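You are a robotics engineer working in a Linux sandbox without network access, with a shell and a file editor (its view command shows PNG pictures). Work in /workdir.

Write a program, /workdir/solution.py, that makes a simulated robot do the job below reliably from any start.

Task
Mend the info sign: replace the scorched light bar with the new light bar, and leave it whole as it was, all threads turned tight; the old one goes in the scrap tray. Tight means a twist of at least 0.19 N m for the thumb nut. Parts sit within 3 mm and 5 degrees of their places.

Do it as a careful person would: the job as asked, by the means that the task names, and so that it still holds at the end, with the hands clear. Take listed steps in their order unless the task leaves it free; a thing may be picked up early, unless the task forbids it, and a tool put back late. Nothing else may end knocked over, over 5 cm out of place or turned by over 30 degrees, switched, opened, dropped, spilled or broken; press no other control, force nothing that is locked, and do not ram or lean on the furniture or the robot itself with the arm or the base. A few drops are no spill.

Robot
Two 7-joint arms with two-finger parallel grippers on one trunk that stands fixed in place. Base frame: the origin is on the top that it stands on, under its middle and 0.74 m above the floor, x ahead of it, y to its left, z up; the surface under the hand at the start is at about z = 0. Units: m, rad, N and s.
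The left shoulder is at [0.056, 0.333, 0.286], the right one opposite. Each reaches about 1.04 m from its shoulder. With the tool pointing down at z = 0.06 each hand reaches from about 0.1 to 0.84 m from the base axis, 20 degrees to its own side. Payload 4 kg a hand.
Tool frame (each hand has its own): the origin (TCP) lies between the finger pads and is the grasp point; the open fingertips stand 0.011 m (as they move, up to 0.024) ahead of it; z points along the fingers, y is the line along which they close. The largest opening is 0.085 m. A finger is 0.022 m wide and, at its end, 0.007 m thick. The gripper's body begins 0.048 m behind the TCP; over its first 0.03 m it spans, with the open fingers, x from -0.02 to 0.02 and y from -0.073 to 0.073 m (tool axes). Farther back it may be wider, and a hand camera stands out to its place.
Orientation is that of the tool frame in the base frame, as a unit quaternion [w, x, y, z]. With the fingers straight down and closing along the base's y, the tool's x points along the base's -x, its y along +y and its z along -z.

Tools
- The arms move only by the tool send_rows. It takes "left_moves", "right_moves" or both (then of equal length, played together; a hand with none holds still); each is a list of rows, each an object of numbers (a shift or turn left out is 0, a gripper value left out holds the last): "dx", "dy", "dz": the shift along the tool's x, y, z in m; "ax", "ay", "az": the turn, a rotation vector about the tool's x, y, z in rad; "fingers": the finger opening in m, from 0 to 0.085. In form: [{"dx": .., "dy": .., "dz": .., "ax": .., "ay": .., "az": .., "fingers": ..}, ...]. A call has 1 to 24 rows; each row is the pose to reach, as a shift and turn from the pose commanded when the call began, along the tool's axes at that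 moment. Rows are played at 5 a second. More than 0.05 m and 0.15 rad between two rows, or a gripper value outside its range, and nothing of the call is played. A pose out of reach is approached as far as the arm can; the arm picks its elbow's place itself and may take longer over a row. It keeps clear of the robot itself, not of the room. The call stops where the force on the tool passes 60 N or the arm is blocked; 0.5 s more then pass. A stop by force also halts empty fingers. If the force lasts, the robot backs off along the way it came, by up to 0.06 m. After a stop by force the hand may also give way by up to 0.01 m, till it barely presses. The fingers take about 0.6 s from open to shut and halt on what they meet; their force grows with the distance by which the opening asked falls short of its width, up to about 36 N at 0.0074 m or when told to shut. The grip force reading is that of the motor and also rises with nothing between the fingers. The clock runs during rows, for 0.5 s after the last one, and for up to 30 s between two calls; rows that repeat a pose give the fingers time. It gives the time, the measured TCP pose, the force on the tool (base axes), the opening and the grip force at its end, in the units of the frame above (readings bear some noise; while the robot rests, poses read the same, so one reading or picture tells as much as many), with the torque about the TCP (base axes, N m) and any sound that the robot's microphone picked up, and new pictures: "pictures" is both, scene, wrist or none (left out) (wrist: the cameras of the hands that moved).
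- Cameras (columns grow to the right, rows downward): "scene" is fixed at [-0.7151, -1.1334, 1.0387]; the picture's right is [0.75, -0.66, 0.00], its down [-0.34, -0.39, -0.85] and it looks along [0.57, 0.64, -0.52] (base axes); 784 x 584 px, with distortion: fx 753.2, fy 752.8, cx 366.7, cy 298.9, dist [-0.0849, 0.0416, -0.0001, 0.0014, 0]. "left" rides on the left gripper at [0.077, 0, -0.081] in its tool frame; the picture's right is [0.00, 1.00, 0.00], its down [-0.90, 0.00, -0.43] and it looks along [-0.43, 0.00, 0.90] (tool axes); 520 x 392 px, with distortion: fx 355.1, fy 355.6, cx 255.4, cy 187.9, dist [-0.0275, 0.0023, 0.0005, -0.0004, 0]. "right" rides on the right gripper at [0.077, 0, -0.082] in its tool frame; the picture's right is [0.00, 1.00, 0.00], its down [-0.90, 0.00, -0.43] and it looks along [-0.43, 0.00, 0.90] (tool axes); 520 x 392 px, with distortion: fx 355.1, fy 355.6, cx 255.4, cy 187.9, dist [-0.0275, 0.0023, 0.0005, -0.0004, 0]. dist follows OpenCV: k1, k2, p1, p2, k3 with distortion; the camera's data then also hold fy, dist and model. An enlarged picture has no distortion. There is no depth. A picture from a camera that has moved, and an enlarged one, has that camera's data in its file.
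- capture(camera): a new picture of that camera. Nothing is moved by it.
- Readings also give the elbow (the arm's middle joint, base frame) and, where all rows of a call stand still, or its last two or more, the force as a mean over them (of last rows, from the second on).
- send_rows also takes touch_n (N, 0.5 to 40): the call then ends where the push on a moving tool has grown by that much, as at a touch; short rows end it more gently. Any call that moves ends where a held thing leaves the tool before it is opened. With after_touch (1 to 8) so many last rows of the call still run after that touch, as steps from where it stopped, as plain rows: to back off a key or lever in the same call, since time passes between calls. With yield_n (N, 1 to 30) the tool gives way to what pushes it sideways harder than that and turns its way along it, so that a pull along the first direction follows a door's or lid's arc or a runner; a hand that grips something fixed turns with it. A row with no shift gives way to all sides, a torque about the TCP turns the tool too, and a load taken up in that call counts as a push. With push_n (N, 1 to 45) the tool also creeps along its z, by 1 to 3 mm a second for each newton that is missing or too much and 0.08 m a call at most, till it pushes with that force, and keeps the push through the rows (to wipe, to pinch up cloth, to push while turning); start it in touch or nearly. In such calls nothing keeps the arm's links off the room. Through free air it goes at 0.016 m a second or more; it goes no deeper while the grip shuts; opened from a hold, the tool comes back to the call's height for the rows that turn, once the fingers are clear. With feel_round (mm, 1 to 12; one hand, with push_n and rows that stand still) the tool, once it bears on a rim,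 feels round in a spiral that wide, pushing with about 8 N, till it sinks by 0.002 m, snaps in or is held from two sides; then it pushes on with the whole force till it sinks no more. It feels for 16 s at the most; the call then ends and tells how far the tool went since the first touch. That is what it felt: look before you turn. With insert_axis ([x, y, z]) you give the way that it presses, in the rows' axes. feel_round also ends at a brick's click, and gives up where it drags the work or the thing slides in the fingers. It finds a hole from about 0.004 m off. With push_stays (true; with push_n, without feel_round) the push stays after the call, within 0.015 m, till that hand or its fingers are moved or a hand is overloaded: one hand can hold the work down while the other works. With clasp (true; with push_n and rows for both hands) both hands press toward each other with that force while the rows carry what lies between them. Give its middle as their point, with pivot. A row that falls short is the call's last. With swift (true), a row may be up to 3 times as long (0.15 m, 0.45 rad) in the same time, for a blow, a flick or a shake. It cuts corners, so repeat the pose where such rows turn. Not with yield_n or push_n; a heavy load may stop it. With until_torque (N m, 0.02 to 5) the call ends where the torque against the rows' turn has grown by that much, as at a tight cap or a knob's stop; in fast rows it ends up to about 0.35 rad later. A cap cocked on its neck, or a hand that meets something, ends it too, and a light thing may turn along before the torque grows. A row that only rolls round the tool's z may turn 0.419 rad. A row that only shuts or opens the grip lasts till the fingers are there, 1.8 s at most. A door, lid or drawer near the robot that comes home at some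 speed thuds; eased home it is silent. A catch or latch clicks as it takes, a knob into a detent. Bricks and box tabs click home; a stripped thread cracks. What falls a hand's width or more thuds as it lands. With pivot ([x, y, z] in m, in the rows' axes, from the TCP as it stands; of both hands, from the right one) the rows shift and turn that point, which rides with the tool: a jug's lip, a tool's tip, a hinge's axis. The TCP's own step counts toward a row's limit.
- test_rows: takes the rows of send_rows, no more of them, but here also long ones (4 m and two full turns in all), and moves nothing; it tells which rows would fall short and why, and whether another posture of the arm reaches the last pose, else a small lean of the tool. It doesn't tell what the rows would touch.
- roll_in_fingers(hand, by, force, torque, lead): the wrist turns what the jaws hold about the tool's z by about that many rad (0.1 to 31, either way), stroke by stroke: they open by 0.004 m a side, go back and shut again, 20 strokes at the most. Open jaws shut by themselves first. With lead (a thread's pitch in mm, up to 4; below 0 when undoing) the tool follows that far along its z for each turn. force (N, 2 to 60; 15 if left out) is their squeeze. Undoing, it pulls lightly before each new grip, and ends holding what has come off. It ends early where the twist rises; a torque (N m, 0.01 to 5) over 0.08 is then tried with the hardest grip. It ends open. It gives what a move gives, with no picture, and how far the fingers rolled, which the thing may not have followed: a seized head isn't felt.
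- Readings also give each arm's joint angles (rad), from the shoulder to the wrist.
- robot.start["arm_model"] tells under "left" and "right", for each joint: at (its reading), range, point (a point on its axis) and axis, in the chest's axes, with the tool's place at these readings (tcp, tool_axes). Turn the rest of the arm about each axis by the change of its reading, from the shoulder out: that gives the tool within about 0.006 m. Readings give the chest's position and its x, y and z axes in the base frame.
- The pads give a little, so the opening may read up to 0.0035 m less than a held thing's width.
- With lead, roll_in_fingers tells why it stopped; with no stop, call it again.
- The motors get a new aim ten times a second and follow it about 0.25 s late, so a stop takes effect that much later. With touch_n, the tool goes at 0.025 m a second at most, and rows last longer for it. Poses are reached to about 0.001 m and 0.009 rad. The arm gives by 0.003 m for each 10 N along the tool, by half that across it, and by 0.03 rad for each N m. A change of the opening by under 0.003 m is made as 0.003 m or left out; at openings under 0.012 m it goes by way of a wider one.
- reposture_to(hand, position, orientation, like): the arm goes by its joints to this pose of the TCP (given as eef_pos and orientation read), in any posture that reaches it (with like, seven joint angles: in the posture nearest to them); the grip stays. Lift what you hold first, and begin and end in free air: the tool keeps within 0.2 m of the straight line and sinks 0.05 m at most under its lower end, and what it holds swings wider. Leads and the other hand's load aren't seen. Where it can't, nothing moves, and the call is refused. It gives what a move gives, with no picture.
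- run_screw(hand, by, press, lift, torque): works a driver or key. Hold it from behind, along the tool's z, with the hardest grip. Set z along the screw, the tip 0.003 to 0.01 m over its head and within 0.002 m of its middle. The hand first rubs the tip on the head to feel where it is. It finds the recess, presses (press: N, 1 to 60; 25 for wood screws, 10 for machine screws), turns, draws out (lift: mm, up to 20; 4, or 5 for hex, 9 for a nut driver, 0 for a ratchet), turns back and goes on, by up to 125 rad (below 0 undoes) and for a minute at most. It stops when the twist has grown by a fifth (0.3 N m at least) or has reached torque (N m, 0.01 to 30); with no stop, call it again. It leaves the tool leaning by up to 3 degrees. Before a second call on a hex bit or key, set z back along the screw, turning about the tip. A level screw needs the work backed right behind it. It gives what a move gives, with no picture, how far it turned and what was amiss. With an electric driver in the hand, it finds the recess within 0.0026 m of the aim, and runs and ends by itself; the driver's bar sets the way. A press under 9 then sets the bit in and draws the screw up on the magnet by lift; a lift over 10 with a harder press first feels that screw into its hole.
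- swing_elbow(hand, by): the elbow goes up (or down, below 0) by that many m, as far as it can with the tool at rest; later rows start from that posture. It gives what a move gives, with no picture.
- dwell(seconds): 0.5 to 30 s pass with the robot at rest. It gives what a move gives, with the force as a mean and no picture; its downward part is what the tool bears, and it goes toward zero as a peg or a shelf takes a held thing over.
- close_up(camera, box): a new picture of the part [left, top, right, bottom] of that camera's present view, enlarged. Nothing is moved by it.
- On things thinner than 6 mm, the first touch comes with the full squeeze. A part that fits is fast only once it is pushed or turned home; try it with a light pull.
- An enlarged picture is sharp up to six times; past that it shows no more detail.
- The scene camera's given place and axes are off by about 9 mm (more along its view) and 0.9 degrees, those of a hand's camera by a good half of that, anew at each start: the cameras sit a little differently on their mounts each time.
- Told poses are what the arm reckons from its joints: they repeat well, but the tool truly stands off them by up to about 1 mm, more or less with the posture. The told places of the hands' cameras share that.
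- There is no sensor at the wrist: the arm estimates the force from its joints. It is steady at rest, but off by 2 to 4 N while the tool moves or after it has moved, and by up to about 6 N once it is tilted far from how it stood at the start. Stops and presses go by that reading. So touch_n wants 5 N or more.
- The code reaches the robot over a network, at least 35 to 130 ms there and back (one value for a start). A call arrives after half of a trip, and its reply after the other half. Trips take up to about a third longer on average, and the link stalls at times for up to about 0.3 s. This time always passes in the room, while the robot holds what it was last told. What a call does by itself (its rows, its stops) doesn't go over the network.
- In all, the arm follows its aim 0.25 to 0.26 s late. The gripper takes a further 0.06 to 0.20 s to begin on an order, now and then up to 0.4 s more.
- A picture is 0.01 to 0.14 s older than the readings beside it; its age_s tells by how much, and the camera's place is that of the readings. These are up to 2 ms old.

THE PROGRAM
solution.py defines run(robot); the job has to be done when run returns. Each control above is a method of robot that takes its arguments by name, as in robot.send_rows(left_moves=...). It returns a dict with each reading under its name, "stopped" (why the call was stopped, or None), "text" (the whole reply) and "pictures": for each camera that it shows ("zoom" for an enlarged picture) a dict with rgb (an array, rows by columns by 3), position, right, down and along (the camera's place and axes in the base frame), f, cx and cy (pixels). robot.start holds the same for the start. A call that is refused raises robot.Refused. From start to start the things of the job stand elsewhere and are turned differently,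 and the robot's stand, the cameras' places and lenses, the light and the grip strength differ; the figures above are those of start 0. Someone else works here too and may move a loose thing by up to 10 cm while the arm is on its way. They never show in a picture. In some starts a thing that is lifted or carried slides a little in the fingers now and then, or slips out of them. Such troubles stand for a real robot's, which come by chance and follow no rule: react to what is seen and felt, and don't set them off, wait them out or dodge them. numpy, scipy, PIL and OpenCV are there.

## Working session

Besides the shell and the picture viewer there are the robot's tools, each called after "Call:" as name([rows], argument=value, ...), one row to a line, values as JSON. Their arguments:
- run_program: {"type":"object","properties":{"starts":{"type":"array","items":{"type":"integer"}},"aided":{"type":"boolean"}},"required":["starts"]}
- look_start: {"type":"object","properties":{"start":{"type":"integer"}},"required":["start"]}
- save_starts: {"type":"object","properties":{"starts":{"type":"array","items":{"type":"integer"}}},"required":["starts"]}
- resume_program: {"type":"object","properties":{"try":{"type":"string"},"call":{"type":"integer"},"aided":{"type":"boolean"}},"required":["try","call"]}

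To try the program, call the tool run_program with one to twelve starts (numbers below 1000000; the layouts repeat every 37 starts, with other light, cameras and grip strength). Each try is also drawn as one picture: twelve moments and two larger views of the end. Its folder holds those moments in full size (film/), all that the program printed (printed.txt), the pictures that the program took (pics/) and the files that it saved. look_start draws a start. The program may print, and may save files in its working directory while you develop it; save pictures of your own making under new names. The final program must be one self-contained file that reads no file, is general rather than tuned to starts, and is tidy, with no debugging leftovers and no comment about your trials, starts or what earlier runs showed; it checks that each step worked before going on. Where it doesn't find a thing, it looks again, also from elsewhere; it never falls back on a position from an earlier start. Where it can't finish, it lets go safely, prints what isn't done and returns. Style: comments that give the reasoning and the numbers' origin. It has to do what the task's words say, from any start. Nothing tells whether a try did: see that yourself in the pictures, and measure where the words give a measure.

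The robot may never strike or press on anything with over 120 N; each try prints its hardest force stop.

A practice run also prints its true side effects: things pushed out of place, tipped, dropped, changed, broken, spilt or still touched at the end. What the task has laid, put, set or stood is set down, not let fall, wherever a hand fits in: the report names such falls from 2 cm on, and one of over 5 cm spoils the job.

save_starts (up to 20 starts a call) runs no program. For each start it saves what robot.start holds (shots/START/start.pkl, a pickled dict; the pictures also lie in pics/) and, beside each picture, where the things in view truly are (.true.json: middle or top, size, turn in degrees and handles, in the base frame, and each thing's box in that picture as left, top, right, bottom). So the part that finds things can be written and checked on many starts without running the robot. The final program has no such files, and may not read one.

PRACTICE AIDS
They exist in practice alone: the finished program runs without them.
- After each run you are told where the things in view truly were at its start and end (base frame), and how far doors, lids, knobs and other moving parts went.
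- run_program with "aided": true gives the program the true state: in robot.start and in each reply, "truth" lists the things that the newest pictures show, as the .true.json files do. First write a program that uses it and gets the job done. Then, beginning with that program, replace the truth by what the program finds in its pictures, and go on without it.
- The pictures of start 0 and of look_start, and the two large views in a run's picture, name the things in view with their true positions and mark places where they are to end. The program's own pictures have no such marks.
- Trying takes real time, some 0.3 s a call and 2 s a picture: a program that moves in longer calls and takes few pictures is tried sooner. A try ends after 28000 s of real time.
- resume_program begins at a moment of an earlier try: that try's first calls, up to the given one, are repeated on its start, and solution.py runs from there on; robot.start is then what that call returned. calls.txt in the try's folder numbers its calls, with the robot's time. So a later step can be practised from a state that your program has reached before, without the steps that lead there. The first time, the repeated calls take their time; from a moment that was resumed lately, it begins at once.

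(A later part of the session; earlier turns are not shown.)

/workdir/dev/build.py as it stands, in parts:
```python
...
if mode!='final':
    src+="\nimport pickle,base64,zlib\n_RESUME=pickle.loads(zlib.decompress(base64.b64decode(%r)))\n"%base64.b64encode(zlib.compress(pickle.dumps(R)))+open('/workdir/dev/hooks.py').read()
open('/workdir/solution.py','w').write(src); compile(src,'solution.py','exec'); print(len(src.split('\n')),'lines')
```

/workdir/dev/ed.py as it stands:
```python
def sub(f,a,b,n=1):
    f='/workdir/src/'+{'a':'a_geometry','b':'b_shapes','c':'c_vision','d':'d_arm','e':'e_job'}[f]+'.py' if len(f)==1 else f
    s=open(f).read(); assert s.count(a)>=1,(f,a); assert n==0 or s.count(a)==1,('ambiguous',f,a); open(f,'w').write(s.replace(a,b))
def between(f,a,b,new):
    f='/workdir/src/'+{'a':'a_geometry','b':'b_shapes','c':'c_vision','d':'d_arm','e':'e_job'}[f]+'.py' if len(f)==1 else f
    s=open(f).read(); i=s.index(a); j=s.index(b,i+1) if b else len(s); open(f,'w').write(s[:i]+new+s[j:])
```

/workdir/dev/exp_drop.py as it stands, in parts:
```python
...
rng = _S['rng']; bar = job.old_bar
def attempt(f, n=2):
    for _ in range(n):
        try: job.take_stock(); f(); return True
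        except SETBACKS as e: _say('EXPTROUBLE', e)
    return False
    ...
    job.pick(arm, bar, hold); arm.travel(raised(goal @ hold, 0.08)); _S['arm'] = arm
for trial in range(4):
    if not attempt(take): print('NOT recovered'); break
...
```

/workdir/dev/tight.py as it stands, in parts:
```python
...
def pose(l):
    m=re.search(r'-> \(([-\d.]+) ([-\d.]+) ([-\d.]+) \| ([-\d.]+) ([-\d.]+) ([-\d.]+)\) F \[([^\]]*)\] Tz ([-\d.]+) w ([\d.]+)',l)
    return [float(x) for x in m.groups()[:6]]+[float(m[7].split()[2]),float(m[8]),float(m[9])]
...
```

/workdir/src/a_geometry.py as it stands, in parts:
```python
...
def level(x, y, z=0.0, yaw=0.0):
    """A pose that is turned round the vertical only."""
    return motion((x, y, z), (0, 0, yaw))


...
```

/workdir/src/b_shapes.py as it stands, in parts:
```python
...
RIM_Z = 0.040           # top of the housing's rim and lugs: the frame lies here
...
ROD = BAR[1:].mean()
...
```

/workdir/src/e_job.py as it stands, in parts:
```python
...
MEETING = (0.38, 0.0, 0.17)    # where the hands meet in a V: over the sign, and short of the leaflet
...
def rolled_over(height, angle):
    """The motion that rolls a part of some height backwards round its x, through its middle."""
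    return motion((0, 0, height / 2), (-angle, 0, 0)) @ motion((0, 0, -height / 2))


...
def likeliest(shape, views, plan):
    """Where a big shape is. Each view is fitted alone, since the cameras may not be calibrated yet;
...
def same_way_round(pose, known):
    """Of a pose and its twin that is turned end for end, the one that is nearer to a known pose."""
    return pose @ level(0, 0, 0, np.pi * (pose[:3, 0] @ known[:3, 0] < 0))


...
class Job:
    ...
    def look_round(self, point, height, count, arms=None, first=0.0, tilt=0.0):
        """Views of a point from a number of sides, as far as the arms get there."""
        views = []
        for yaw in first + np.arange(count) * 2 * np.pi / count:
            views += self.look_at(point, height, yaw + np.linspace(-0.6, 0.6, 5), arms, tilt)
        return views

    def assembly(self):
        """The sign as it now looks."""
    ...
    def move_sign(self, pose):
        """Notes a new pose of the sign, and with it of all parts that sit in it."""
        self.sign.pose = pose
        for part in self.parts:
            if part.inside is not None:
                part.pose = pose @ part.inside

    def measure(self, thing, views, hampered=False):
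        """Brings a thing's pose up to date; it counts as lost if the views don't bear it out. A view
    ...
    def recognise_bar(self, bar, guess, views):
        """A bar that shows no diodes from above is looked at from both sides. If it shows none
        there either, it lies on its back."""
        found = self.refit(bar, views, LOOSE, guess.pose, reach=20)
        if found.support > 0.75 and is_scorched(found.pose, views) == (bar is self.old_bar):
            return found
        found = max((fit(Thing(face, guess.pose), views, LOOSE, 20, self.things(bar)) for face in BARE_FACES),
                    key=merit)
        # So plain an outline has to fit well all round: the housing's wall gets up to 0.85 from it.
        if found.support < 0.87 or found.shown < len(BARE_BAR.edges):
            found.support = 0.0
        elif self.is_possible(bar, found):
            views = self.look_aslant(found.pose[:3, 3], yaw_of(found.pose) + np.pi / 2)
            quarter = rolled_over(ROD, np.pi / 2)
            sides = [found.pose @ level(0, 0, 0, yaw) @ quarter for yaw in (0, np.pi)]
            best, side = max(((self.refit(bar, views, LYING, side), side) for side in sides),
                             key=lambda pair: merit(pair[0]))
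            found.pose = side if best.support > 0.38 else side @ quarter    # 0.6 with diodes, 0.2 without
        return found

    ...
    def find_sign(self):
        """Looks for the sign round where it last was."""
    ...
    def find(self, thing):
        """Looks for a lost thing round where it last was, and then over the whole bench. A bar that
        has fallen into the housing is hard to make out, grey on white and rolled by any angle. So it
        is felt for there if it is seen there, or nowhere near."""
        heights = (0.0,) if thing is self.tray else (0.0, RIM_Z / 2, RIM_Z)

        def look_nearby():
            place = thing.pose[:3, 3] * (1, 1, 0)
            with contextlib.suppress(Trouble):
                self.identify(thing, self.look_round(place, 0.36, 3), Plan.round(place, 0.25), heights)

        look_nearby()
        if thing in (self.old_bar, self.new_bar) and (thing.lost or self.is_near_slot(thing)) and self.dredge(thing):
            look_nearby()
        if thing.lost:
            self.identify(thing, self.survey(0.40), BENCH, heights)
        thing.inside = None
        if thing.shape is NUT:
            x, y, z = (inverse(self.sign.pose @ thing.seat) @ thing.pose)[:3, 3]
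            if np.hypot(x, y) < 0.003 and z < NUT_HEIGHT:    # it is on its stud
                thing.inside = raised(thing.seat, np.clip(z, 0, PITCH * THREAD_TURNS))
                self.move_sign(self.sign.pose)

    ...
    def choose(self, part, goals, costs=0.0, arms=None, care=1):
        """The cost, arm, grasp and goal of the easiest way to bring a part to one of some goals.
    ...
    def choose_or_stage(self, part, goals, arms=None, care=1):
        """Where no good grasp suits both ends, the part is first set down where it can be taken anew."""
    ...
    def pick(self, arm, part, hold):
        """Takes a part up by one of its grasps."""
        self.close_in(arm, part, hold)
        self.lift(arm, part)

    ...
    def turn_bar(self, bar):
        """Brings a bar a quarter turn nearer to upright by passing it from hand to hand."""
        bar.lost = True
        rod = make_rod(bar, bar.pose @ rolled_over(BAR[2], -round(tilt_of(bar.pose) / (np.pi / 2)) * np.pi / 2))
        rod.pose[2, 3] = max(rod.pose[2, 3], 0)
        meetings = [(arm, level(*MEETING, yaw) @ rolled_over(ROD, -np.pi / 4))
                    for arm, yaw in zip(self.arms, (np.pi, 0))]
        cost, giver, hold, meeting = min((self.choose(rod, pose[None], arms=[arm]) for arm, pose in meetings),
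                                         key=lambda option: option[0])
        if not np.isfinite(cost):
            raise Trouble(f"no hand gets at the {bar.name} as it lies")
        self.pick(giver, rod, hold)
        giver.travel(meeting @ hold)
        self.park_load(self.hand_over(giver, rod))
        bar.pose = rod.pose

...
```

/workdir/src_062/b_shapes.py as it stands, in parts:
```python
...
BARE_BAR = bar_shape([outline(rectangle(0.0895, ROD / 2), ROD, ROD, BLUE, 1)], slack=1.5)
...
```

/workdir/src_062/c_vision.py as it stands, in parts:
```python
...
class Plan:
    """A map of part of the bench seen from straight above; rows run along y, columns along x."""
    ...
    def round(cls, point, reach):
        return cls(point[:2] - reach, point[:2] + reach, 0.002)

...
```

```bash
cd /workdir && cp dev/final_062.py solution.py && for r in 069_start234 070_start235; do echo "=== $r"; awk '/== dredge/{f=1} f' runs/$r/log.txt | sed -e 's/ q \[[^]]*\]//' | cut -c1-210 | grep -vE 'repo|swin' | head -48; done
```

```text
=== 069_start234
 243  608.9 == dredge scorched bar
 243  608.9 == reach_in   
 248  621.6 measure sign (333.5 -126.0 0.3 | -0.01 -0.03 -33.81) d [ 0.14  0.21  0.27 -0.01 -0.03 -0.01] s0.83 n373 fits 1 TRUE [ 334. -127.] z0 y-34.0 t0
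 249  622.7     L send 2x{'dx': 0.0004, 'dy': 0.0002, 'dz': 0.0649, 'ax': 0.0035, 'ay': 0.0021, 'az': 0.0014}  -> (332.6 -126.3 72.4 | -0.43 0.23 -33.61) F [-2.2  0.7  0.2] Tz 0.0 w 0.0853  
 250  622.7 measure sign (333.4 -126.0 0.2 | -0.05 -0.07 -33.80) d [-0.06 -0.04  0.25 -0.05 -0.07  0.01] s0.75 n626 fits 1 TRUE [ 334. -127.] z0 y-34.0 t0
 251  624.0     L send 1x{'fingers': 0.05}  -> (332.6 -125.8 72.1 | -0.43 0.23 -33.61) F [-2.1  0.7  0.2] Tz 0.03 w 0.0504  
 252  628.2     L send 18x{'dx': -0.0009, 'dy': 0.0006, 'dz': 0.0343, 'ax': -0.0067, 'ay': -0.0053, 'az': 0.0034} {'touch_n': 6} -> (333.8 -126.1 38.6 | 0.10 -0.33 -34.08) F [-2.   0.3 -0.3] Tz 0.16 w 0.0504  
 252  628.2    reach_in = left
 253  629.4     L send 1x{'fingers': 0.0}  -> (332.8 -126.8 38.0 | -0.07 -0.14 -35.17) F [-2.4 -0.2  0. ] Tz -0.51 w 0.0156  
 253  629.4 == lift left scorched bar
 254  630.6     L send 1x{'dz': -0.016} {'touch_n': 8} -> (334.2 -125.8 54.6 | -0.04 -0.25 -33.94) F [-0.7  0.4 -0.4] Tz 0.01 w 0.0152  
 254  630.6 == park_load left
 254  630.6 == put_down left 
 254  630.6 == lower left  
 255  631.7     L send 2x{'dx': -0.0003, 'dz': -0.0634}  -> (333.8 -126.2 117.6 | 0.03 -0.11 -34.08) F [ 0.  -0.1 -0.1] Tz -0.01 w 0.0152  
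 257  638.9     L send 24x{'dx': -0.0001, 'dy': -0.0001, 'dz': 0.0479} {'touch_n': 6} -> (199.2 -250.7 70.0 | 0.22 0.06 -31.58) F [ 0.8  0.4 -0.6] Tz 0.0 w 0.0149  
 258  643.9     L send 24x{'dx': -0.0001, 'dy': -0.0007, 'dz': 0.0464, 'ax': 0.0022, 'ay': 0.0012} {'touch_n': 6} -> (199.6 -252.6 34.1 | 0.11 0.03 -31.58) F [0.  1.2 1.8] Tz 0.19 w 0.0149 STOP stopped in row 2
 258  643.9    lower = 0.0014
 258  643.9 == let_go left 
 259  645.0     L send 1x{'fingers': 0.0285}  -> (198.7 -251.7 33.8 | 0.11 0.03 -31.58) F [0.2 1.2 0.9] Tz 0.13 w 0.0288  
 260  645.8     L send 1x{'dy': 0.0001, 'dz': -0.035}  -> (199.1 -251.1 69.7 | 0.14 -0.08 -31.47) F [-0.5  0.9 -1.6] Tz 0.08 w 0.0288  
 261  647.0     L send 1x{'fingers': 0.085}  -> (198.9 -251.3 68.5 | 0.14 -0.08 -31.47) F [-0.6  0.6 -1.1] Tz 0.12 w 0.0853  
 263  648.0     L send 2x{'dx': -0.0001, 'dy': 0.0002, 'dz': -0.065}  -> (199.9 -250.9 133.8 | 0.14 -0.08 -31.47) F [-0.8  0.4 -0.4] Tz 0.08 w 0.0853  
 264  648.0    let_go =  
 264  648.0    dredge = 1.0
 274  666.6 == identify scorched bar   
 274  666.6 guesses bare(195.4 -248.9 -0.9 | -0.01 0.24 149.34) s0.86 n294 bare(305.1 -175.5 2.1 | 0.00 0.13 150.99) s1.00 n163 bare(349.8 -94.8 1.9 | -0.03 -0.26 151.19) s1.00 n147 bare(259.0 -185.1 22.4 | -0.
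 276  676.5 close scorched bar (202.2 -238.9 -2.1 | 0.01 -1.44 147.82) d [ -0.8  -12.12  -1.2    0.    -1.68  -1.52] s0.30 n138 fits 1 TRUE [ 196. -250.] z0 y-32.0 t90
 276  676.5 recognise_bar (194.4 -251.3 -6.1 | -0.06 -5.31 146.14) tilt 5 z-axis [ 0.08 -0.05  1.  ] s0.00 n97 TRUE [ 196. -250.] z0 y-32.0 t90
 280  688.2 close scorched bar (305.3 -175.3 4.7 | -0.00 -0.11 151.14) d [-0.05 -0.3   2.57 -0.01 -0.24  0.15] s0.64 n170 fits 1 TRUE [ 196. -250.] z0 y-32.0 t90
 287  704.4 recognise_bar (305.2 -175.2 21.2 | -0.25 0.02 151.10) tilt 180 z-axis [ 0.  0. -1.] s1.00 n196 TRUE [ 196. -250.] z0 y-32.0 t90
 287  704.4 == turn_bar scorched bar
 287  704.4 == choose scorched bar 
 287  704.4    choose = inf   
 287  704.4 == choose scorched bar 
 287  704.4    choose = inf   
 287  704.4 TROUBLE no hand gets at the scorched bar as it lies
 287  704.4 == find scorched bar
 298  725.8 == identify scorched bar   
 298  725.8 guesses bare(305.1 -175.4 3.4 | 0.03 -0.10 151.04) s1.00 n176 bare(349.6 -94.8 3.2 | 0.01 0.17 151.07) s1.00 n167 bare(194.3 -249.6 -1.5 | -0.12 -0.02 148.37) s0.85 n294 bare(332.9 -50.9 22.9 | 0.02
 302  744.9 close scorched bar (305.3 -175.1 4.5 | 0.02 -0.09 151.14) d [-0.08 -0.32  1.09 -0.02  0.    0.1 ] s0.64 n162 fits 1 TRUE [ 196. -250.] z0 y-32.0 t90
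 309  760.7 recognise_bar (301.3 -182.1 13.0 | -57.30 -0.11 -29.03) tilt 90 z-axis [0.48 0.88 0.  ] s1.00 n158 TRUE [ 196. -250.] z0 y-32.0 t90
 309  760.7 == turn_bar scorched bar
 309  760.7 == choose scorched bar 
 309  760.7    choose = inf   
 309  760.7 == choose scorched bar 
 309  760.7    choose = inf   
 309  760.7 TROUBLE no hand gets at the scorched bar as it lies
=== 070_start235
 461 1092.7 == dredge scorched bar
 461 1092.7 == reach_in   
 466 1106.6 measure sign (298.1 166.3 0.7 | -0.05 -0.10 -126.26) d [-0.15  0.25  0.67 -0.05 -0.1  -0.01] s0.86 n354 fits 1 TRUE [298. 167.] z0 y-126.0 t0
 467 1107.7     R send 2x{'dx': 0.0001, 'dz': 0.0649, 'ax': 0.0047, 'ay': 0.0005, 'az': -0.0046}  -> (297.9 167.3 73.3 | -0.26 0.00 -126.00) F [0.6 1.2 1.3] Tz -0.1 w 0.0852  
 468 1107.7 measure sign (298.2 166.2 0.5 | -0.00 -0.16 -126.26) d [ 0.05  0.09  0.49 -0.   -0.16 -0.01] s0.81 n588 fits 1 TRUE [298. 167.] z0 y-126.0 t0
 469 1109.0     R send 1x{'fingers': 0.05}  -> (297.5 166.9 73.0 | -0.26 0.00 -126.00) F [0.2 0.8 1. ] Tz -0.16 w 0.0504  
 470 1113.3     R send 18x{'dx': -0.0001, 'dy': 0.0011, 'dz': 0.035, 'ax': -0.0044, 'ay': -0.0028, 'az': 0.0046} {'touch_n': 6} -> (298.6 165.9 37.7 | -0.31 -0.10 -126.00) F [1.2 0.5 0.4] Tz 0.05 w 0.0504  
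 470 1113.3    reach_in = right
 471 1115.0     R send 1x{'fingers': 0.0}  -> (300.0 164.7 37.3 | 0.31 -0.15 -126.77) F [ 3.  -1.3  1.7] Tz -0.2 w 0.0184  
 471 1115.0 == lift right scorched bar
 472 1116.2     R send 1x{'dy': 0.0001, 'dz': -0.016} {'touch_n': 8} -> (298.4 165.6 53.4 | -0.05 -0.10 -126.25) F [-0.2  0.5  0.2] Tz -0.11 w 0.018  
 472 1116.2 == park_load right
 472 1116.2 == put_down right 
 472 1116.2 == lower right  
 473 1117.3     R send 2x{'dx': -0.0001, 'dy': -0.0001, 'dz': -0.0636}  -> (298.7 166.1 118.4 | -0.05 -0.10 -126.25) F [-0.6  0.5  0.3] Tz -0.11 w 0.018  
 475 1129.7     R send 24x{'dy': -0.0003, 'dz': 0.048} {'touch_n': 6} -> (441.7 -67.8 68.7 | 0.36 -0.02 -30.49) F [0.4 1.2 1.5] Tz 0.06 w 0.018  
 476 1134.7     R send 24x{'dx': 0.0001, 'dy': -0.0005, 'dz': 0.0479} {'touch_n': 6} -> (441.8 -67.5 30.6 | 0.32 0.56 -30.27) F [-1.1  0.5  1.6] Tz -0.05 w 0.018 STOP stopped in row 22 (right hand): the force o
 476 1134.7    lower = -0.0012
 476 1134.7 == let_go right 
 477 1135.8     R send 1x{'fingers': 0.0285}  -> (441.2 -68.0 30.6 | 0.08 0.14 -30.27) F [-0.4  0.6  1.2] Tz -0.02 w 0.0288  
 478 1136.6     R send 1x{'dx': 0.0001, 'dz': -0.035}  -> (440.5 -68.1 65.5 | 0.22 0.06 -30.27) F [0.2 1.6 1.5] Tz -0.13 w 0.0288  
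 479 1137.7     R send 1x{'fingers': 0.085}  -> (440.8 -67.9 65.5 | 0.22 0.06 -30.27) F [0.1 2.  1.4] Tz -0.09 w 0.0852  
 481 1138.7     R send 2x{'dx': 0.0001, 'dy': 0.0003, 'dz': -0.065}  -> (440.7 -68.5 130.9 | 0.25 -0.05 -30.27) F [-0.2  1.4 -1.1] Tz -0.02 w 0.0852  
 482 1138.7    let_go =  
 482 1138.7    dredge = 1.0
 492 1162.6 == identify scorched bar   
 492 1162.6 guesses (423.3 -56.8 -3.7 | 0.01 0.29 149.78) s0.88 n414 bare(585.8 -8.8 -1.9 | -0.01 0.43 103.60) s0.60 n294 bare(227.5 -234.4 24.8 | 0.01 -1.37 102.39) s0.61 n219 bare(620.0 -152.2 7.0 | 0.01 -0.1
 502 1199.8 close scorched bar (423.4 -57.2 -3.4 | -0.06 0.58 149.84) d [-0.27  0.23  0.28 -0.08  0.29  0.06] s0.95 n276 fits 1 TRUE [423. -56.] z0 y-30.0 t0
 502 1199.8 recognise_bar (423.4 -57.2 -3.4 | -0.06 0.58 149.84) tilt 1 z-axis [-0.01  0.    1.  ] s0.95 n276 TRUE [423. -56.] z0 y-30.0 t0
 502 1199.8 == scrap
 504 1202.0 measure scrap tray (356.4 -240.6 -0.0 | 0.00 -0.00 57.99) d [-0.3  -1.5  -0.    0.   -0.    0.02] s1.00 n124 fits 1 TRUE [ 354. -240.] z0 y-122.0 t0
 504 1202.0 == choose scorched bar    
 504 1202.0    choose = 0.1298 left (-20.0 0.0 28.0 | 0.00 -0.00 0.00) (356.4 -240.6 4.0 | 0.00 -0.00 57.99)
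 504 1202.0 == close_in left scorched bar 
 506 1207.2 measure scorched bar (423.3 -55.6 -0.7 | -0.06 -0.13 149.65) d [ 0.81 -1.32  2.68  0.   -0.71 -0.19] s0.99 n138 fits 1 TRUE [423. -56.] z0 y-30.0 t0
 507 1208.3     L send 2x{'dx': -0.0012, 'dy': -0.001, 'dz': 0.0622, 'ax': -0.001, 'ay': -0.0099, 'az': 0.0077}  -> (441.3 -66.3 62.6 | -0.17 0.19 149.62) F [ 0.5 -0.1  0.4] Tz 0.1 w 0.0852  
 508 1208.3 measure scorched bar (423.3 -55.6 -0.2 | -0.06 -0.05 149.61) d [ 0.   -0.06  0.56  0.01  0.07 -0.04] s0.99 n270 fits 1 TRUE [423. -56.] z0 y-30.0 t0
 509 1209.5     L send 1x{'fingers': 0.03}  -> (441.0 -65.9 62.5 | 0.22 0.06 149.15) F [-0.2  0.6 -0.4] Tz 0.03 w 0.03  
 510 1211.5     L send 1x{'dx': -0.0005, 'dy': -0.0001, 'dz': 0.0347, 'ax': 0.0048, 'ay': -0.002, 'az': -0.008} {'touch_n': 8} -> (439.5 -65.6 27.3 | -0.28 0.16 149.73) F [0.2 1.8 1. ] Tz 0.2 w 0.03  
 511 1212.4     L send 1x{'fingers': 0.0}  -> (439.5 -65.7 27.2 | -0.28 0.16 149.73) F [0.6 1.4 0.9] Tz 0.22 w 0.018  
 511 1212.4 == lift left scorched bar
 512 1213.6     L send 1x{'dy': -0.0001, 'dz': -0.016} {'touch_n': 8} -> (439.6 -65.9 43.3 | -0.28 0.16 149.73) F [ 0.1  1.5 -1. ] Tz -0.1 w 0.018  
 512 1213.6 == put_down left  scrap tray
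 512 1213.6 == lower left  scrap tray
 513 1214.5     L send 2x{'dx': 0.0002, 'dy': -0.0003, 'dz': -0.0692}  -> (440.1 -66.0 113.0 | -0.38 -0.34 149.84) F [-0.6  0.4 -1.6] Tz 0.06 w 0.018  
 515 1219.0 check_hold scorched bar (357.6 -240.9 85.2 | -0.13 0.61 58.24) d [ 1.07 -0.74 -0.09  0.    0.76  0.21] s0.97 n78 fits 1 TRUE [ 356. -241.] z85 y-122.0 t0
 515 1219.0 measure scrap tray (355.9 -240.7 0.0 | -0.00 0.00 58.04) d [-0.31  0.42  0.   -0.    0.    0.05] s1.00 n55 fits 1 TRUE [ 354. -240.] z0 y-122.0 t0
 516 1222.5     L send 2x{'dx': 0.0009, 'dy': 0.002, 'dz': 0.0694, 'ax': -0.0023, 'ay': -0.0106, 'az': 0.0035} {'touch_n': 8} -> (343.7 -255.9 42.5 | -0.28 -0.50 57.74) F [1.  0.9 0.5] Tz 0.12 w 0.018  
```

```bash
cd /workdir && cat > /tmp/e4.py <<'EOF'
import sys; sys.path.insert(0,'/workdir/dev')
from ed import *
sub('e','found.shown < len(BARE_BAR.edges):','found.shown < 0.9 * len(BARE_BAR.edges):')
sub('e','''        heights = (0.0,) if thing is self.tray else (0.0, RIM_Z / 2, RIM_Z)

        def look_nearby():
            place = thing.pose[:3, 3] * (1, 1, 0)
''','''        heights = (0.0,) if thing is self.tray else (0.0, RIM_Z / 2, RIM_Z)
        is_bar = thing in (self.old_bar, self.new_bar)

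        def look_nearby():
            if is_bar:    # if the sign has been shifted, a good bar in it could pass for the lost one
                self.find_sign()
            place = thing.pose[:3, 3] * (1, 1, 0)
''')
sub('e','if thing in (self.old_bar, self.new_bar) and (thing.lost','if is_bar and (thing.lost')
between('e','''        meetings = [(arm, level(*MEETING''','''        self.pick(giver, rod, hold)''','''        meetings = {arm: np.array([level(*MEETING, yaw) @ rolled_over(ROD, -np.pi / 4)])
                    for arm, yaw in zip(self.arms, (np.pi, 0))}
        giver = min(self.arms, key=lambda arm: self.choose(rod, meetings[arm], arms=[arm])[0])
        _, hold, meeting = self.choose_or_stage(rod, meetings[giver], [giver])
''')
EOF
python /tmp/e4.py && sed -i 's/for trial in range(4):/for trial in range(2):/; s/def attempt(f, n=2)/def attempt(f, n=3)/' dev/exp_drop.py && AT=8 EXP=dev/exp_drop.py python dev/build.py dev 8 && grep -n 'def find_sign' -A42 src/e_job.py
```

```text
2120 lines
402:    def find_sign(self):
403-        """Looks for the sign round where it last was."""
404-        sign, place = self.sign, self.sign.pose[:3, 3] * (1, 1, 0)
405-        views = self.look_round(place, 0.36, 3)
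406-        found = likeliest(self.assembly().shape, views, Plan.round(place, 0.25))
407-        self.move_sign(same_way_round(found.pose, sign.pose))
408-        sign.lost = False
409-        self.measure(sign, views)
410-
411-    def find(self, thing):
412-        """Looks for a lost thing round where it last was, and then over the whole bench. A bar that
413-        has fallen into the housing is hard to make out, grey on white and rolled by any angle. So it
414-        is felt for there if it is seen there, or nowhere near."""
415-        heights = (0.0,) if thing is self.tray else (0.0, RIM_Z / 2, RIM_Z)
416-        is_bar = thing in (self.old_bar, self.new_bar)
417-
418-        def look_nearby():
419-            if is_bar:    # if the sign has been shifted, a good bar in it could pass for the lost one
420-                self.find_sign()
421-            place = thing.pose[:3, 3] * (1, 1, 0)
422-            with contextlib.suppress(Trouble):
423-                self.identify(thing, self.look_round(place, 0.36, 3), Plan.round(place, 0.25), heights)
424-
425-        look_nearby()
426-        if is_bar and (thing.lost or self.is_near_slot(thing)) and self.dredge(thing):
427-            look_nearby()
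428-        if thing.lost:
429-            self.identify(thing, self.survey(0.40), BENCH, heights)
430-        thing.inside = None
431-        if thing.shape is NUT:
432-            x, y, z = (inverse(self.sign.pose @ thing.seat) @ thing.pose)[:3, 3]
433-            if np.hypot(x, y) < 0.003 and z < NUT_HEIGHT:    # it is on its stud
434-                thing.inside = raised(thing.seat, np.clip(z, 0, PITCH * THREAD_TURNS))
435-                self.move_sign(self.sign.pose)
436-
437-    def tell_bars_apart(self):
438-        """Finds which of the three slots holds the scorched bar; the new one will go there."""
439-        views = self.look_at(self.sign.pose[:3, 3], 0.22)
440-        seats = [level(0, y, SLOT_Z) for y in SLOT_YS]
441-        bars = [self.old_bar, *self.good_bars]
442-        for bar, seat in zip(bars, seats):
443-            bar.inside = seat
444-        self.move_sign(self.sign.pose)
```

```bash
cd /workdir && cat > /tmp/e5.py <<'EOF'
import sys; sys.path.insert(0,'/workdir/dev')
from ed import *
between('e','''    def find_sign(self):''','''    def find(self, thing):''','''    def find_sign(self):
        """Looks at the sign from three sides, and searches round about if it isn't where it was."""
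        sign, place = self.sign, self.sign.pose[:3, 3] * (1, 1, 0)
        views = self.look_round(place, 0.36, 3)
        with contextlib.suppress(Trouble):
            self.measure(sign, views)
        if sign.lost:
            found = likeliest(self.assembly().shape, views, Plan.round(place, 0.25))
            self.move_sign(same_way_round(found.pose, sign.pose))
            sign.lost = False
            self.measure(sign, views)

''')
EOF
python /tmp/e5.py && AT=8 EXP=dev/exp_drop.py python dev/build.py dev 8
```

```text
2123 lines
```

Call:
run_program(starts=[244,245,246,247,248,249,250,251,252,253,254,255], aided=true)

```text
start 244: the program ran to its end; ended at 1519 s after 640 calls; force stops 0; side effects: none; picture: runs/072_start244/film.png
truly, at the start (base frame, m): sign housing middle [0.268, -0.048, 0.027], turned -138.0 degrees; new light bar middle [0.17, -0.583, 0.008], turned -74.0 degrees; sign face middle [0.268, -0.048, 0.047], turned -138.0 degrees; sign frame middle [0.268, -0.048, 0.047], turned -138.0 degrees; thumb nut middle [0.376, 0.05, 0.053], turned -138.0 degrees; thumb nut middle [0.161, -0.145, 0.053], turned -138.0 degrees; scrap top [0.399, -0.496, 0.004], turned -90.0 degrees; repair leaflet middle [0.602, -0.211, 0.133], turned -100.0 degrees; scrap tray middle [0.399, -0.496, 0.014], turned -90.0 degrees
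truly, at the end (base frame, m): sign housing middle [0.269, -0.048, 0.027], turned -138.0 degrees; light bar middle [0.238, -0.014, 0.013], turned -138.0 degrees; new light bar middle [0.17, -0.583, 0.008], turned -74.0 degrees; light bar middle [0.3, -0.082, 0.013], turned -138.0 degrees; sign face middle [0.439, 0.291, 0.024], turned 0.0 degrees; sign frame middle [0.439, 0.29, 0.007], turned 0.0 degrees; thumb nut middle [0.419, 0.131, 0.008], turned -49.0 degrees; thumb nut middle [0.32, -0.27, 0.008], turned -43.0 degrees; scorched light bar middle [0.399, -0.495, 0.012], turned -90.0 degrees; scrap top [0.399, -0.496, 0.004], turned -90.0 degrees; scrap tray middle [0.399, -0.496, 0.014], turned -90.0 degrees; repair leaflet middle [0.602, -0.211, 0.133], turned -100.0 degrees
DROP at [-1. 21. 14.] yaw -0 tilt 90
recovered
DROP at [ 7.  2. 17.] yaw 1 tilt 90
recovered
The sign is mended.

start 245: the program ran to its end; ended at 1194 s after 534 calls; force stops 0; side effects: none; picture: runs/072_start245/film.png
truly, at the start (base frame, m): sign housing middle [0.358, -0.058, 0.027], turned -66.0 degrees; new light bar middle [0.291, -0.386, 0.008], turned 45.0 degrees; sign face middle [0.358, -0.058, 0.047], turned -66.0 degrees; sign frame middle [0.358, -0.058, 0.047], turned -66.0 degrees; thumb nut middle [0.298, 0.074, 0.053], turned -66.0 degrees; thumb nut middle [0.418, -0.19, 0.053], turned -66.0 degrees; scrap top [0.507, -0.385, 0.004], turned -105.0 degrees; repair leaflet middle [0.628, -0.003, 0.133], turned -92.0 degrees; scrap tray middle [0.507, -0.385, 0.014], turned -105.0 degrees
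truly, at the end (base frame, m): sign housing middle [0.358, -0.057, 0.027], turned -66.0 degrees; light bar middle [0.316, -0.076, 0.013], turned -66.0 degrees; new light bar middle [0.291, -0.386, 0.008], turned 45.0 degrees; light bar middle [0.4, -0.038, 0.013], turned -66.0 degrees; sign face middle [0.361, 0.348, 0.024], turned 90.0 degrees; sign frame middle [0.361, 0.349, 0.007], turned -90.0 degrees; thumb nut middle [0.18, -0.131, 0.008], turned -46.0 degrees; thumb nut middle [0.26, -0.271, 0.008], turned -1.0 degrees; scorched light bar middle [0.508, -0.384, 0.012], turned 75.0 degrees; scrap top [0.507, -0.385, 0.004], turned -105.0 degrees; scrap tray middle [0.507, -0.385, 0.014], turned -105.0 degrees; repair leaflet middle [0.628, -0.003, 0.133], turned -92.0 degrees
DROP at [11. 12. 16.] yaw 8 tilt 39
recovered
DROP at [ 10. -25.  14.] yaw -0 tilt 21
recovered
The sign is mended.

start 246: the program ran to its end; ended at 1183 s after 532 calls; force stops 0; side effects: none; picture: runs/072_start246/film.png
truly, at the start (base frame, m): sign housing middle [0.411, 0.208, 0.027], turned -91.0 degrees; new light bar middle [0.093, -0.141, 0.008], turned 71.0 degrees; sign face middle [0.411, 0.208, 0.047], turned -91.0 degrees; sign frame middle [0.411, 0.208, 0.047], turned -91.0 degrees; thumb nut middle [0.414, 0.353, 0.053], turned -91.0 degrees; thumb nut middle [0.408, 0.063, 0.053], turned -91.0 degrees; scrap top [0.369, -0.106, 0.004], turned -81.0 degrees; scrap tray middle [0.369, -0.106, 0.014], turned -81.0 degrees; repair leaflet middle [0.691, 0.086, 0.133], turned -97.0 degrees
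truly, at the end (base frame, m): sign housing middle [0.41, 0.208, 0.027], turned -91.0 degrees; light bar middle [0.364, 0.209, 0.013], turned -91.0 degrees; new light bar middle [0.093, -0.141, 0.008], turned 71.0 degrees; light bar middle [0.456, 0.207, 0.013], turned -91.0 degrees; sign face middle [0.442, 0.549, 0.024], turned 0.0 degrees; sign frame middle [0.441, 0.549, 0.007], turned 0.0 degrees; thumb nut middle [0.522, 0.41, 0.008], turned -42.0 degrees; thumb nut middle [0.246, 0.07, 0.008], turned 59.0 degrees; scorched light bar middle [0.368, -0.106, 0.012], turned 99.0 degrees; scrap top [0.369, -0.106, 0.004], turned -81.0 degrees; scrap tray middle [0.369, -0.106, 0.014], turned -81.0 degrees; repair leaflet middle [0.691, 0.086, 0.133], turned -97.0 degrees
Setback: the thumb nut slipped out of the fingers.
DROP at [-12.  24.  14.] yaw -1 tilt 90
NOT recovered
The sign is mended.

start 247: the program ran to its end; ended at 1386 s after 589 calls; force stops 0; side effects: none; picture: runs/072_start247/film.png
truly, at the start (base frame, m): sign housing middle [0.313, -0.103, 0.027], turned -57.0 degrees; new light bar middle [0.161, -0.402, 0.008], turned 71.0 degrees; sign face middle [0.313, -0.103, 0.047], turned -57.0 degrees; sign frame middle [0.313, -0.103, 0.047], turned -57.0 degrees; thumb nut middle [0.234, 0.019, 0.053], turned -57.0 degrees; thumb nut middle [0.392, -0.224, 0.053], turned -57.0 degrees; scrap top [0.464, -0.502, 0.004], turned 82.0 degrees; scrap tray middle [0.464, -0.502, 0.014], turned 82.0 degrees; repair leaflet middle [0.675, -0.327, 0.133], turned -84.0 degrees
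truly, at the end (base frame, m): sign housing middle [0.303, -0.11, 0.027], turned -51.0 degrees; light bar middle [0.267, -0.138, 0.013], turned -52.0 degrees; new light bar middle [0.161, -0.402, 0.008], turned 71.0 degrees; light bar middle [0.339, -0.081, 0.013], turned -52.0 degrees; sign face middle [0.379, 0.192, 0.024], turned -30.0 degrees; sign frame middle [0.379, 0.192, 0.007], turned -30.0 degrees; thumb nut middle [0.119, -0.15, 0.008], turned -47.0 degrees; thumb nut middle [0.359, -0.329, 0.008], turned -37.0 degrees; scorched light bar middle [0.464, -0.503, 0.012], turned -98.0 degrees; scrap top [0.464, -0.502, 0.004], turned 82.0 degrees; scrap tray middle [0.464, -0.502, 0.014], turned 82.0 degrees; repair leaflet middle [0.675, -0.327, 0.133], turned -84.0 degrees
DROP at [-5. 11. 16.] yaw -9 tilt 45
recovered
DROP at [ 3. -5. 20.] yaw -5 tilt 19
recovered
The sign is mended.

start 248: the program ran to its end; ended at 1933 s after 839 calls; force stops 0; side effects: none; picture: runs/072_start248/film.png
truly, at the start (base frame, m): sign housing middle [0.42, -0.046, 0.027], turned -119.0 degrees; new light bar middle [0.251, -0.373, 0.008], turned 135.0 degrees; sign face middle [0.42, -0.046, 0.047], turned -119.0 degrees; sign frame middle [0.42, -0.046, 0.047], turned -119.0 degrees; thumb nut middle [0.49, 0.081, 0.053], turned -119.0 degrees; thumb nut middle [0.35, -0.173, 0.053], turned -119.0 degrees; scrap top [0.449, -0.463, 0.004], turned -66.0 degrees; scrap tray middle [0.449, -0.463, 0.014], turned -66.0 degrees; repair leaflet middle [0.735, -0.164, 0.133], turned -90.0 degrees
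truly, at the end (base frame, m): sign housing middle [0.428, -0.05, 0.027], turned -124.0 degrees; light bar middle [0.39, -0.025, 0.013], turned -124.0 degrees; new light bar middle [0.182, -0.416, 0.008], turned 133.0 degrees; light bar middle [0.466, -0.076, 0.013], turned -124.0 degrees; sign face middle [0.463, 0.29, 0.024], turned 0.0 degrees; sign frame middle [0.462, 0.29, 0.007], turned 0.0 degrees; thumb nut middle [0.323, 0.129, 0.008], turned -91.0 degrees; thumb nut middle [0.322, -0.27, 0.008], turned -43.0 degrees; scorched light bar middle [0.449, -0.462, 0.012], turned 114.0 degrees; scrap top [0.449, -0.463, 0.004], turned -66.0 degrees; scrap tray middle [0.449, -0.463, 0.014], turned -66.0 degrees; repair leaflet middle [0.735, -0.164, 0.133], turned -90.0 degrees
DROP at [-9. -9. 16.] yaw 9 tilt 47
recovered
DROP at [  5. -22.  12.] yaw -0 tilt 180
recovered
The sign is mended.

start 249: the program ran to its end; ended at 1635 s after 713 calls; force stops 0; side effects: none; picture: runs/072_start249/film.png
truly, at the start (base frame, m): sign housing middle [0.283, 0.176, 0.027], turned -110.0 degrees; new light bar middle [0.154, -0.112, 0.008], turned -39.0 degrees; sign face middle [0.283, 0.176, 0.047], turned -110.0 degrees; sign frame middle [0.283, 0.176, 0.047], turned -110.0 degrees; thumb nut middle [0.333, 0.312, 0.053], turned -110.0 degrees; thumb nut middle [0.233, 0.039, 0.053], turned -110.0 degrees; scrap top [0.443, -0.23, 0.004], turned -87.0 degrees; repair leaflet middle [0.627, 0.061, 0.133], turned -87.0 degrees; scrap tray middle [0.443, -0.23, 0.014], turned -87.0 degrees
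truly, at the end (base frame, m): sign housing middle [0.296, 0.172, 0.027], turned -105.0 degrees; light bar middle [0.251, 0.184, 0.013], turned -105.0 degrees; new light bar middle [0.154, -0.112, 0.008], turned -39.0 degrees; light bar middle [0.34, 0.16, 0.013], turned -105.0 degrees; sign face middle [0.301, 0.551, 0.024], turned -30.0 degrees; sign frame middle [0.301, 0.552, 0.007], turned -30.0 degrees; thumb nut middle [0.501, 0.432, 0.008], turned 1.0 degrees; thumb nut middle [0.28, -0.069, 0.008], turned -89.0 degrees; scorched light bar middle [0.443, -0.23, 0.012], turned 92.0 degrees; scrap top [0.443, -0.23, 0.004], turned -87.0 degrees; scrap tray middle [0.443, -0.23, 0.014], turned -87.0 degrees; repair leaflet middle [0.627, 0.061, 0.133], turned -87.0 degrees
DROP at [-15. -13.  16.] yaw -6 tilt 3
recovered
DROP at [ 15. -25.  16.] yaw 1 tilt 141
recovered
The sign is mended.

start 250: the program ran to its end; ended at 1681 s after 724 calls; force stops 0; side effects: none; picture: runs/072_start250/film.png
truly, at the start (base frame, m): sign housing middle [0.38, 0.097, 0.027], turned -82.0 degrees; new light bar middle [0.173, -0.151, 0.008], turned 81.0 degrees; sign face middle [0.38, 0.097, 0.047], turned -82.0 degrees; sign frame middle [0.38, 0.097, 0.047], turned -82.0 degrees; thumb nut middle [0.36, 0.241, 0.053], turned -82.0 degrees; thumb nut middle [0.401, -0.047, 0.053], turned -82.0 degrees; scrap top [0.441, -0.258, 0.004], turned 137.0 degrees; repair leaflet middle [0.664, 0.125, 0.133], turned -87.0 degrees; scrap tray middle [0.441, -0.258, 0.014], turned 137.0 degrees
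truly, at the end (base frame, m): sign housing middle [0.389, 0.099, 0.027], turned -74.0 degrees; light bar middle [0.344, 0.086, 0.013], turned -74.0 degrees; new light bar middle [0.173, -0.151, 0.008], turned 81.0 degrees; light bar middle [0.433, 0.111, 0.013], turned -74.0 degrees; sign face middle [0.38, 0.47, 0.024], turned 30.0 degrees; sign frame middle [0.38, 0.47, 0.007], turned 30.0 degrees; thumb nut middle [0.199, 0.131, 0.008], turned -2.0 degrees; thumb nut middle [0.28, -0.111, 0.008], turned -48.0 degrees; scorched light bar middle [0.443, -0.258, 0.012], turned -43.0 degrees; scrap top [0.441, -0.258, 0.004], turned 137.0 degrees; scrap tray middle [0.441, -0.258, 0.014], turned 137.0 degrees; repair leaflet middle [0.664, 0.125, 0.133], turned -87.0 degrees
DROP at [-1.  1. 17.] yaw -17 tilt 58
recovered
DROP at [  6. -15.  15.] yaw -8 tilt 43
recovered
The sign is mended.

start 251: the program ran to its end; ended at 2062 s after 913 calls; force stops 0; side effects: none; picture: runs/072_start251/film.png
truly, at the start (base frame, m): sign housing middle [0.266, -0.072, 0.027], turned -134.0 degrees; new light bar middle [0.22, -0.465, 0.008], turned -152.0 degrees; sign face middle [0.266, -0.072, 0.047], turned -134.0 degrees; sign frame middle [0.266, -0.072, 0.047], turned -134.0 degrees; thumb nut middle [0.366, 0.033, 0.053], turned -134.0 degrees; thumb nut middle [0.165, -0.177, 0.053], turned -134.0 degrees; scrap top [0.388, -0.441, 0.004], turned -91.0 degrees; scrap tray middle [0.388, -0.441, 0.014], turned -91.0 degrees; repair leaflet middle [0.671, -0.086, 0.133], turned -92.0 degrees
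truly, at the end (base frame, m): sign housing middle [0.253, -0.057, 0.027], turned -142.0 degrees; light bar middle [0.224, -0.021, 0.013], turned -142.0 degrees; new light bar middle [0.22, -0.465, 0.008], turned -152.0 degrees; light bar middle [0.281, -0.093, 0.013], turned -142.0 degrees; sign face middle [0.399, 0.33, 0.024], turned 0.0 degrees; sign frame middle [0.398, 0.33, 0.007], turned 0.0 degrees; thumb nut middle [0.48, 0.052, 0.008], turned -87.0 degrees; thumb nut middle [0.4, -0.229, 0.008], turned -89.0 degrees; scorched light bar middle [0.39, -0.44, 0.012], turned -90.0 degrees; scrap top [0.388, -0.441, 0.004], turned -91.0 degrees; scrap tray middle [0.388, -0.441, 0.014], turned -91.0 degrees; repair leaflet middle [0.671, -0.086, 0.133], turned -92.0 degrees
DROP at [ 0. 11. 16.] yaw 9 tilt 42
recovered
DROP at [-12. -27.  14.] yaw 0 tilt 90
recovered
The sign is mended.

start 252: the program ran to its end; ended at 1643 s after 696 calls; force stops 0; side effects: none; picture: runs/072_start252/film.png
truly, at the start (base frame, m): sign housing middle [0.368, 0.079, 0.027], turned -68.0 degrees; new light bar middle [0.119, -0.181, 0.008], turned 55.0 degrees; sign face middle [0.368, 0.079, 0.047], turned -68.0 degrees; sign frame middle [0.368, 0.079, 0.047], turned -68.0 degrees; thumb nut middle [0.314, 0.214, 0.053], turned -68.0 degrees; thumb nut middle [0.423, -0.055, 0.053], turned -68.0 degrees; scrap top [0.366, -0.26, 0.004], turned -64.0 degrees; scrap tray middle [0.366, -0.26, 0.014], turned -64.0 degrees; repair leaflet middle [0.636, -0.02, 0.133], turned -88.0 degrees
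truly, at the end (base frame, m): sign housing middle [0.386, 0.083, 0.027], turned -75.0 degrees; light bar middle [0.341, 0.071, 0.013], turned -75.0 degrees; new light bar middle [0.119, -0.181, 0.008], turned 55.0 degrees; light bar middle [0.43, 0.095, 0.013], turned -75.0 degrees; sign face middle [0.379, 0.49, 0.024], turned -60.0 degrees; sign frame middle [0.379, 0.491, 0.007], turned -60.0 degrees; thumb nut middle [0.279, 0.311, 0.008], turned -86.0 degrees; thumb nut middle [0.239, -0.05, 0.008], turned 178.0 degrees; scorched light bar middle [0.366, -0.26, 0.012], turned -65.0 degrees; scrap top [0.366, -0.26, 0.004], turned -64.0 degrees; scrap tray middle [0.366, -0.26, 0.014], turned -64.0 degrees; repair leaflet middle [0.636, -0.02, 0.133], turned -88.0 degrees
DROP at [12. 27. 13.] yaw -0 tilt 90
recovered
DROP at [ 12. -10.  19.] yaw 10 tilt 92
recovered
The sign is mended.

start 253: the program ran to its end; ended at 1149 s after 472 calls; force stops 1, the hardest at 60 N; side effects: none; picture: runs/072_start253/film.png
truly, at the start (base frame, m): sign housing middle [0.421, 0.156, 0.027], turned -99.0 degrees; new light bar middle [0.224, -0.085, 0.008], turned -26.0 degrees; sign face middle [0.421, 0.156, 0.047], turned -99.0 degrees; sign frame middle [0.421, 0.156, 0.047], turned -99.0 degrees; thumb nut middle [0.444, 0.299, 0.053], turned -99.0 degrees; thumb nut middle [0.397, 0.013, 0.053], turned -99.0 degrees; scrap top [0.415, -0.285, 0.004], turned -88.0 degrees; repair leaflet middle [0.665, 0.008, 0.133], turned -87.0 degrees; scrap tray middle [0.415, -0.285, 0.014], turned -88.0 degrees
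truly, at the end (base frame, m): sign housing middle [0.424, 0.156, 0.027], turned -94.0 degrees; light bar middle [0.378, 0.16, 0.013], turned -95.0 degrees; light bar middle [0.47, 0.153, 0.013], turned -95.0 degrees; sign face middle [0.401, 0.489, 0.024], turned 0.0 degrees; sign frame middle [0.401, 0.489, 0.007], turned 0.0 degrees; scorched light bar middle [0.446, 0.157, 0.014], turned -95.0 degrees
DROP at [-10.  -5.  17.] yaw -13 tilt 3
recovered
DROP at [-1. 21. 15.] yaw -1 tilt 37
NOT recovered
Setback: the scorched bar found nothing to stand on.
Setback: the scorched bar found nothing to stand on.
Setback: the scorched bar found nothing to stand on.
Setback: the scorched bar found nothing to stand on.
Setback: the scorched bar found nothing to stand on.
Setback: the scorched bar found nothing to stand on.
While giving up: the scorched bar found nothing to stand on.
Not done: put the scorched bar in the tray; fit the new bar; check a good bar; check a good bar; fit the face; fit the frame; screw a thumb nut tight; screw a thumb nut tight; clear the hands.

start 254: the program ran to its end; ended at 1433 s after 630 calls; force stops 0; side effects: none; picture: runs/072_start254/film.png
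truly, at the start (base frame, m): sign housing middle [0.404, 0.067, 0.027], turned -110.0 degrees; new light bar middle [0.147, -0.188, 0.008], turned -175.0 degrees; sign face middle [0.404, 0.067, 0.047], turned -110.0 degrees; sign frame middle [0.404, 0.067, 0.047], turned -110.0 degrees; thumb nut middle [0.453, 0.204, 0.053], turned -110.0 degrees; thumb nut middle [0.355, -0.069, 0.053], turned -110.0 degrees; scrap top [0.428, -0.25, 0.004], turned -1.0 degrees; scrap tray middle [0.428, -0.25, 0.014], turned -1.0 degrees; repair leaflet middle [0.689, -0.011, 0.133], turned -94.0 degrees
truly, at the end (base frame, m): sign housing middle [0.403, 0.067, 0.027], turned -110.0 degrees; light bar middle [0.36, 0.083, 0.013], turned -110.0 degrees; new light bar middle [0.147, -0.188, 0.008], turned -175.0 degrees; light bar middle [0.447, 0.051, 0.013], turned -110.0 degrees; sign face middle [0.441, 0.47, 0.024], turned 0.0 degrees; sign frame middle [0.44, 0.471, 0.007], turned 0.0 degrees; thumb nut middle [0.461, 0.291, 0.008], turned -45.0 degrees; thumb nut middle [0.221, -0.09, 0.008], turned -93.0 degrees; scorched light bar middle [0.429, -0.249, 0.012], turned -1.0 degrees; scrap top [0.428, -0.25, 0.004], turned -1.0 degrees; scrap tray middle [0.428, -0.25, 0.014], turned -1.0 degrees; repair leaflet middle [0.689, -0.011, 0.133], turned -94.0 degrees
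DROP at [-8. -2. 20.] yaw 1 tilt 144
recovered
DROP at [-12.  43.  28.] yaw 15 tilt 0
recovered
The sign is mended.

start 255: the program ran to its end; ended at 1835 s after 784 calls; force stops 0; side effects: none; picture: runs/072_start255/film.png
truly, at the start (base frame, m): sign housing middle [0.396, 0.185, 0.027], turned -58.0 degrees; new light bar middle [0.172, -0.252, 0.008], turned -96.0 degrees; sign face middle [0.396, 0.185, 0.047], turned -58.0 degrees; sign frame middle [0.396, 0.185, 0.047], turned -58.0 degrees; thumb nut middle [0.32, 0.308, 0.053], turned -58.0 degrees; thumb nut middle [0.473, 0.062, 0.053], turned -58.0 degrees; scrap top [0.455, -0.167, 0.004], turned 115.0 degrees; scrap tray middle [0.455, -0.167, 0.014], turned 115.0 degrees; repair leaflet middle [0.705, 0.106, 0.133], turned -98.0 degrees
truly, at the end (base frame, m): sign housing middle [0.396, 0.184, 0.027], turned -58.0 degrees; light bar middle [0.357, 0.16, 0.013], turned -58.0 degrees; new light bar middle [0.172, -0.252, 0.008], turned -96.0 degrees; sign face middle [0.38, 0.551, 0.024], turned -30.0 degrees; sign frame middle [0.379, 0.551, 0.007], turned -30.0 degrees; thumb nut middle [0.2, 0.131, 0.008], turned -34.0 degrees; thumb nut middle [0.3, 0.011, 0.008], turned -45.0 degrees; scorched light bar middle [0.456, -0.167, 0.012], turned -66.0 degrees; scrap top [0.455, -0.167, 0.004], turned 115.0 degrees; scrap tray middle [0.455, -0.167, 0.014], turned 115.0 degrees; repair leaflet middle [0.705, 0.106, 0.133], turned -98.0 degrees
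Setback: the thumb nut slipped out of the fingers.
DROP at [-23.  22.  14.] yaw -2 tilt 179
recovered
DROP at [-6. 25. 14.] yaw -0 tilt 90
recovered
The sign is mended.
```

```bash
cd /workdir && cp dev/final_062.py solution.py
```

```text
(no output)
```

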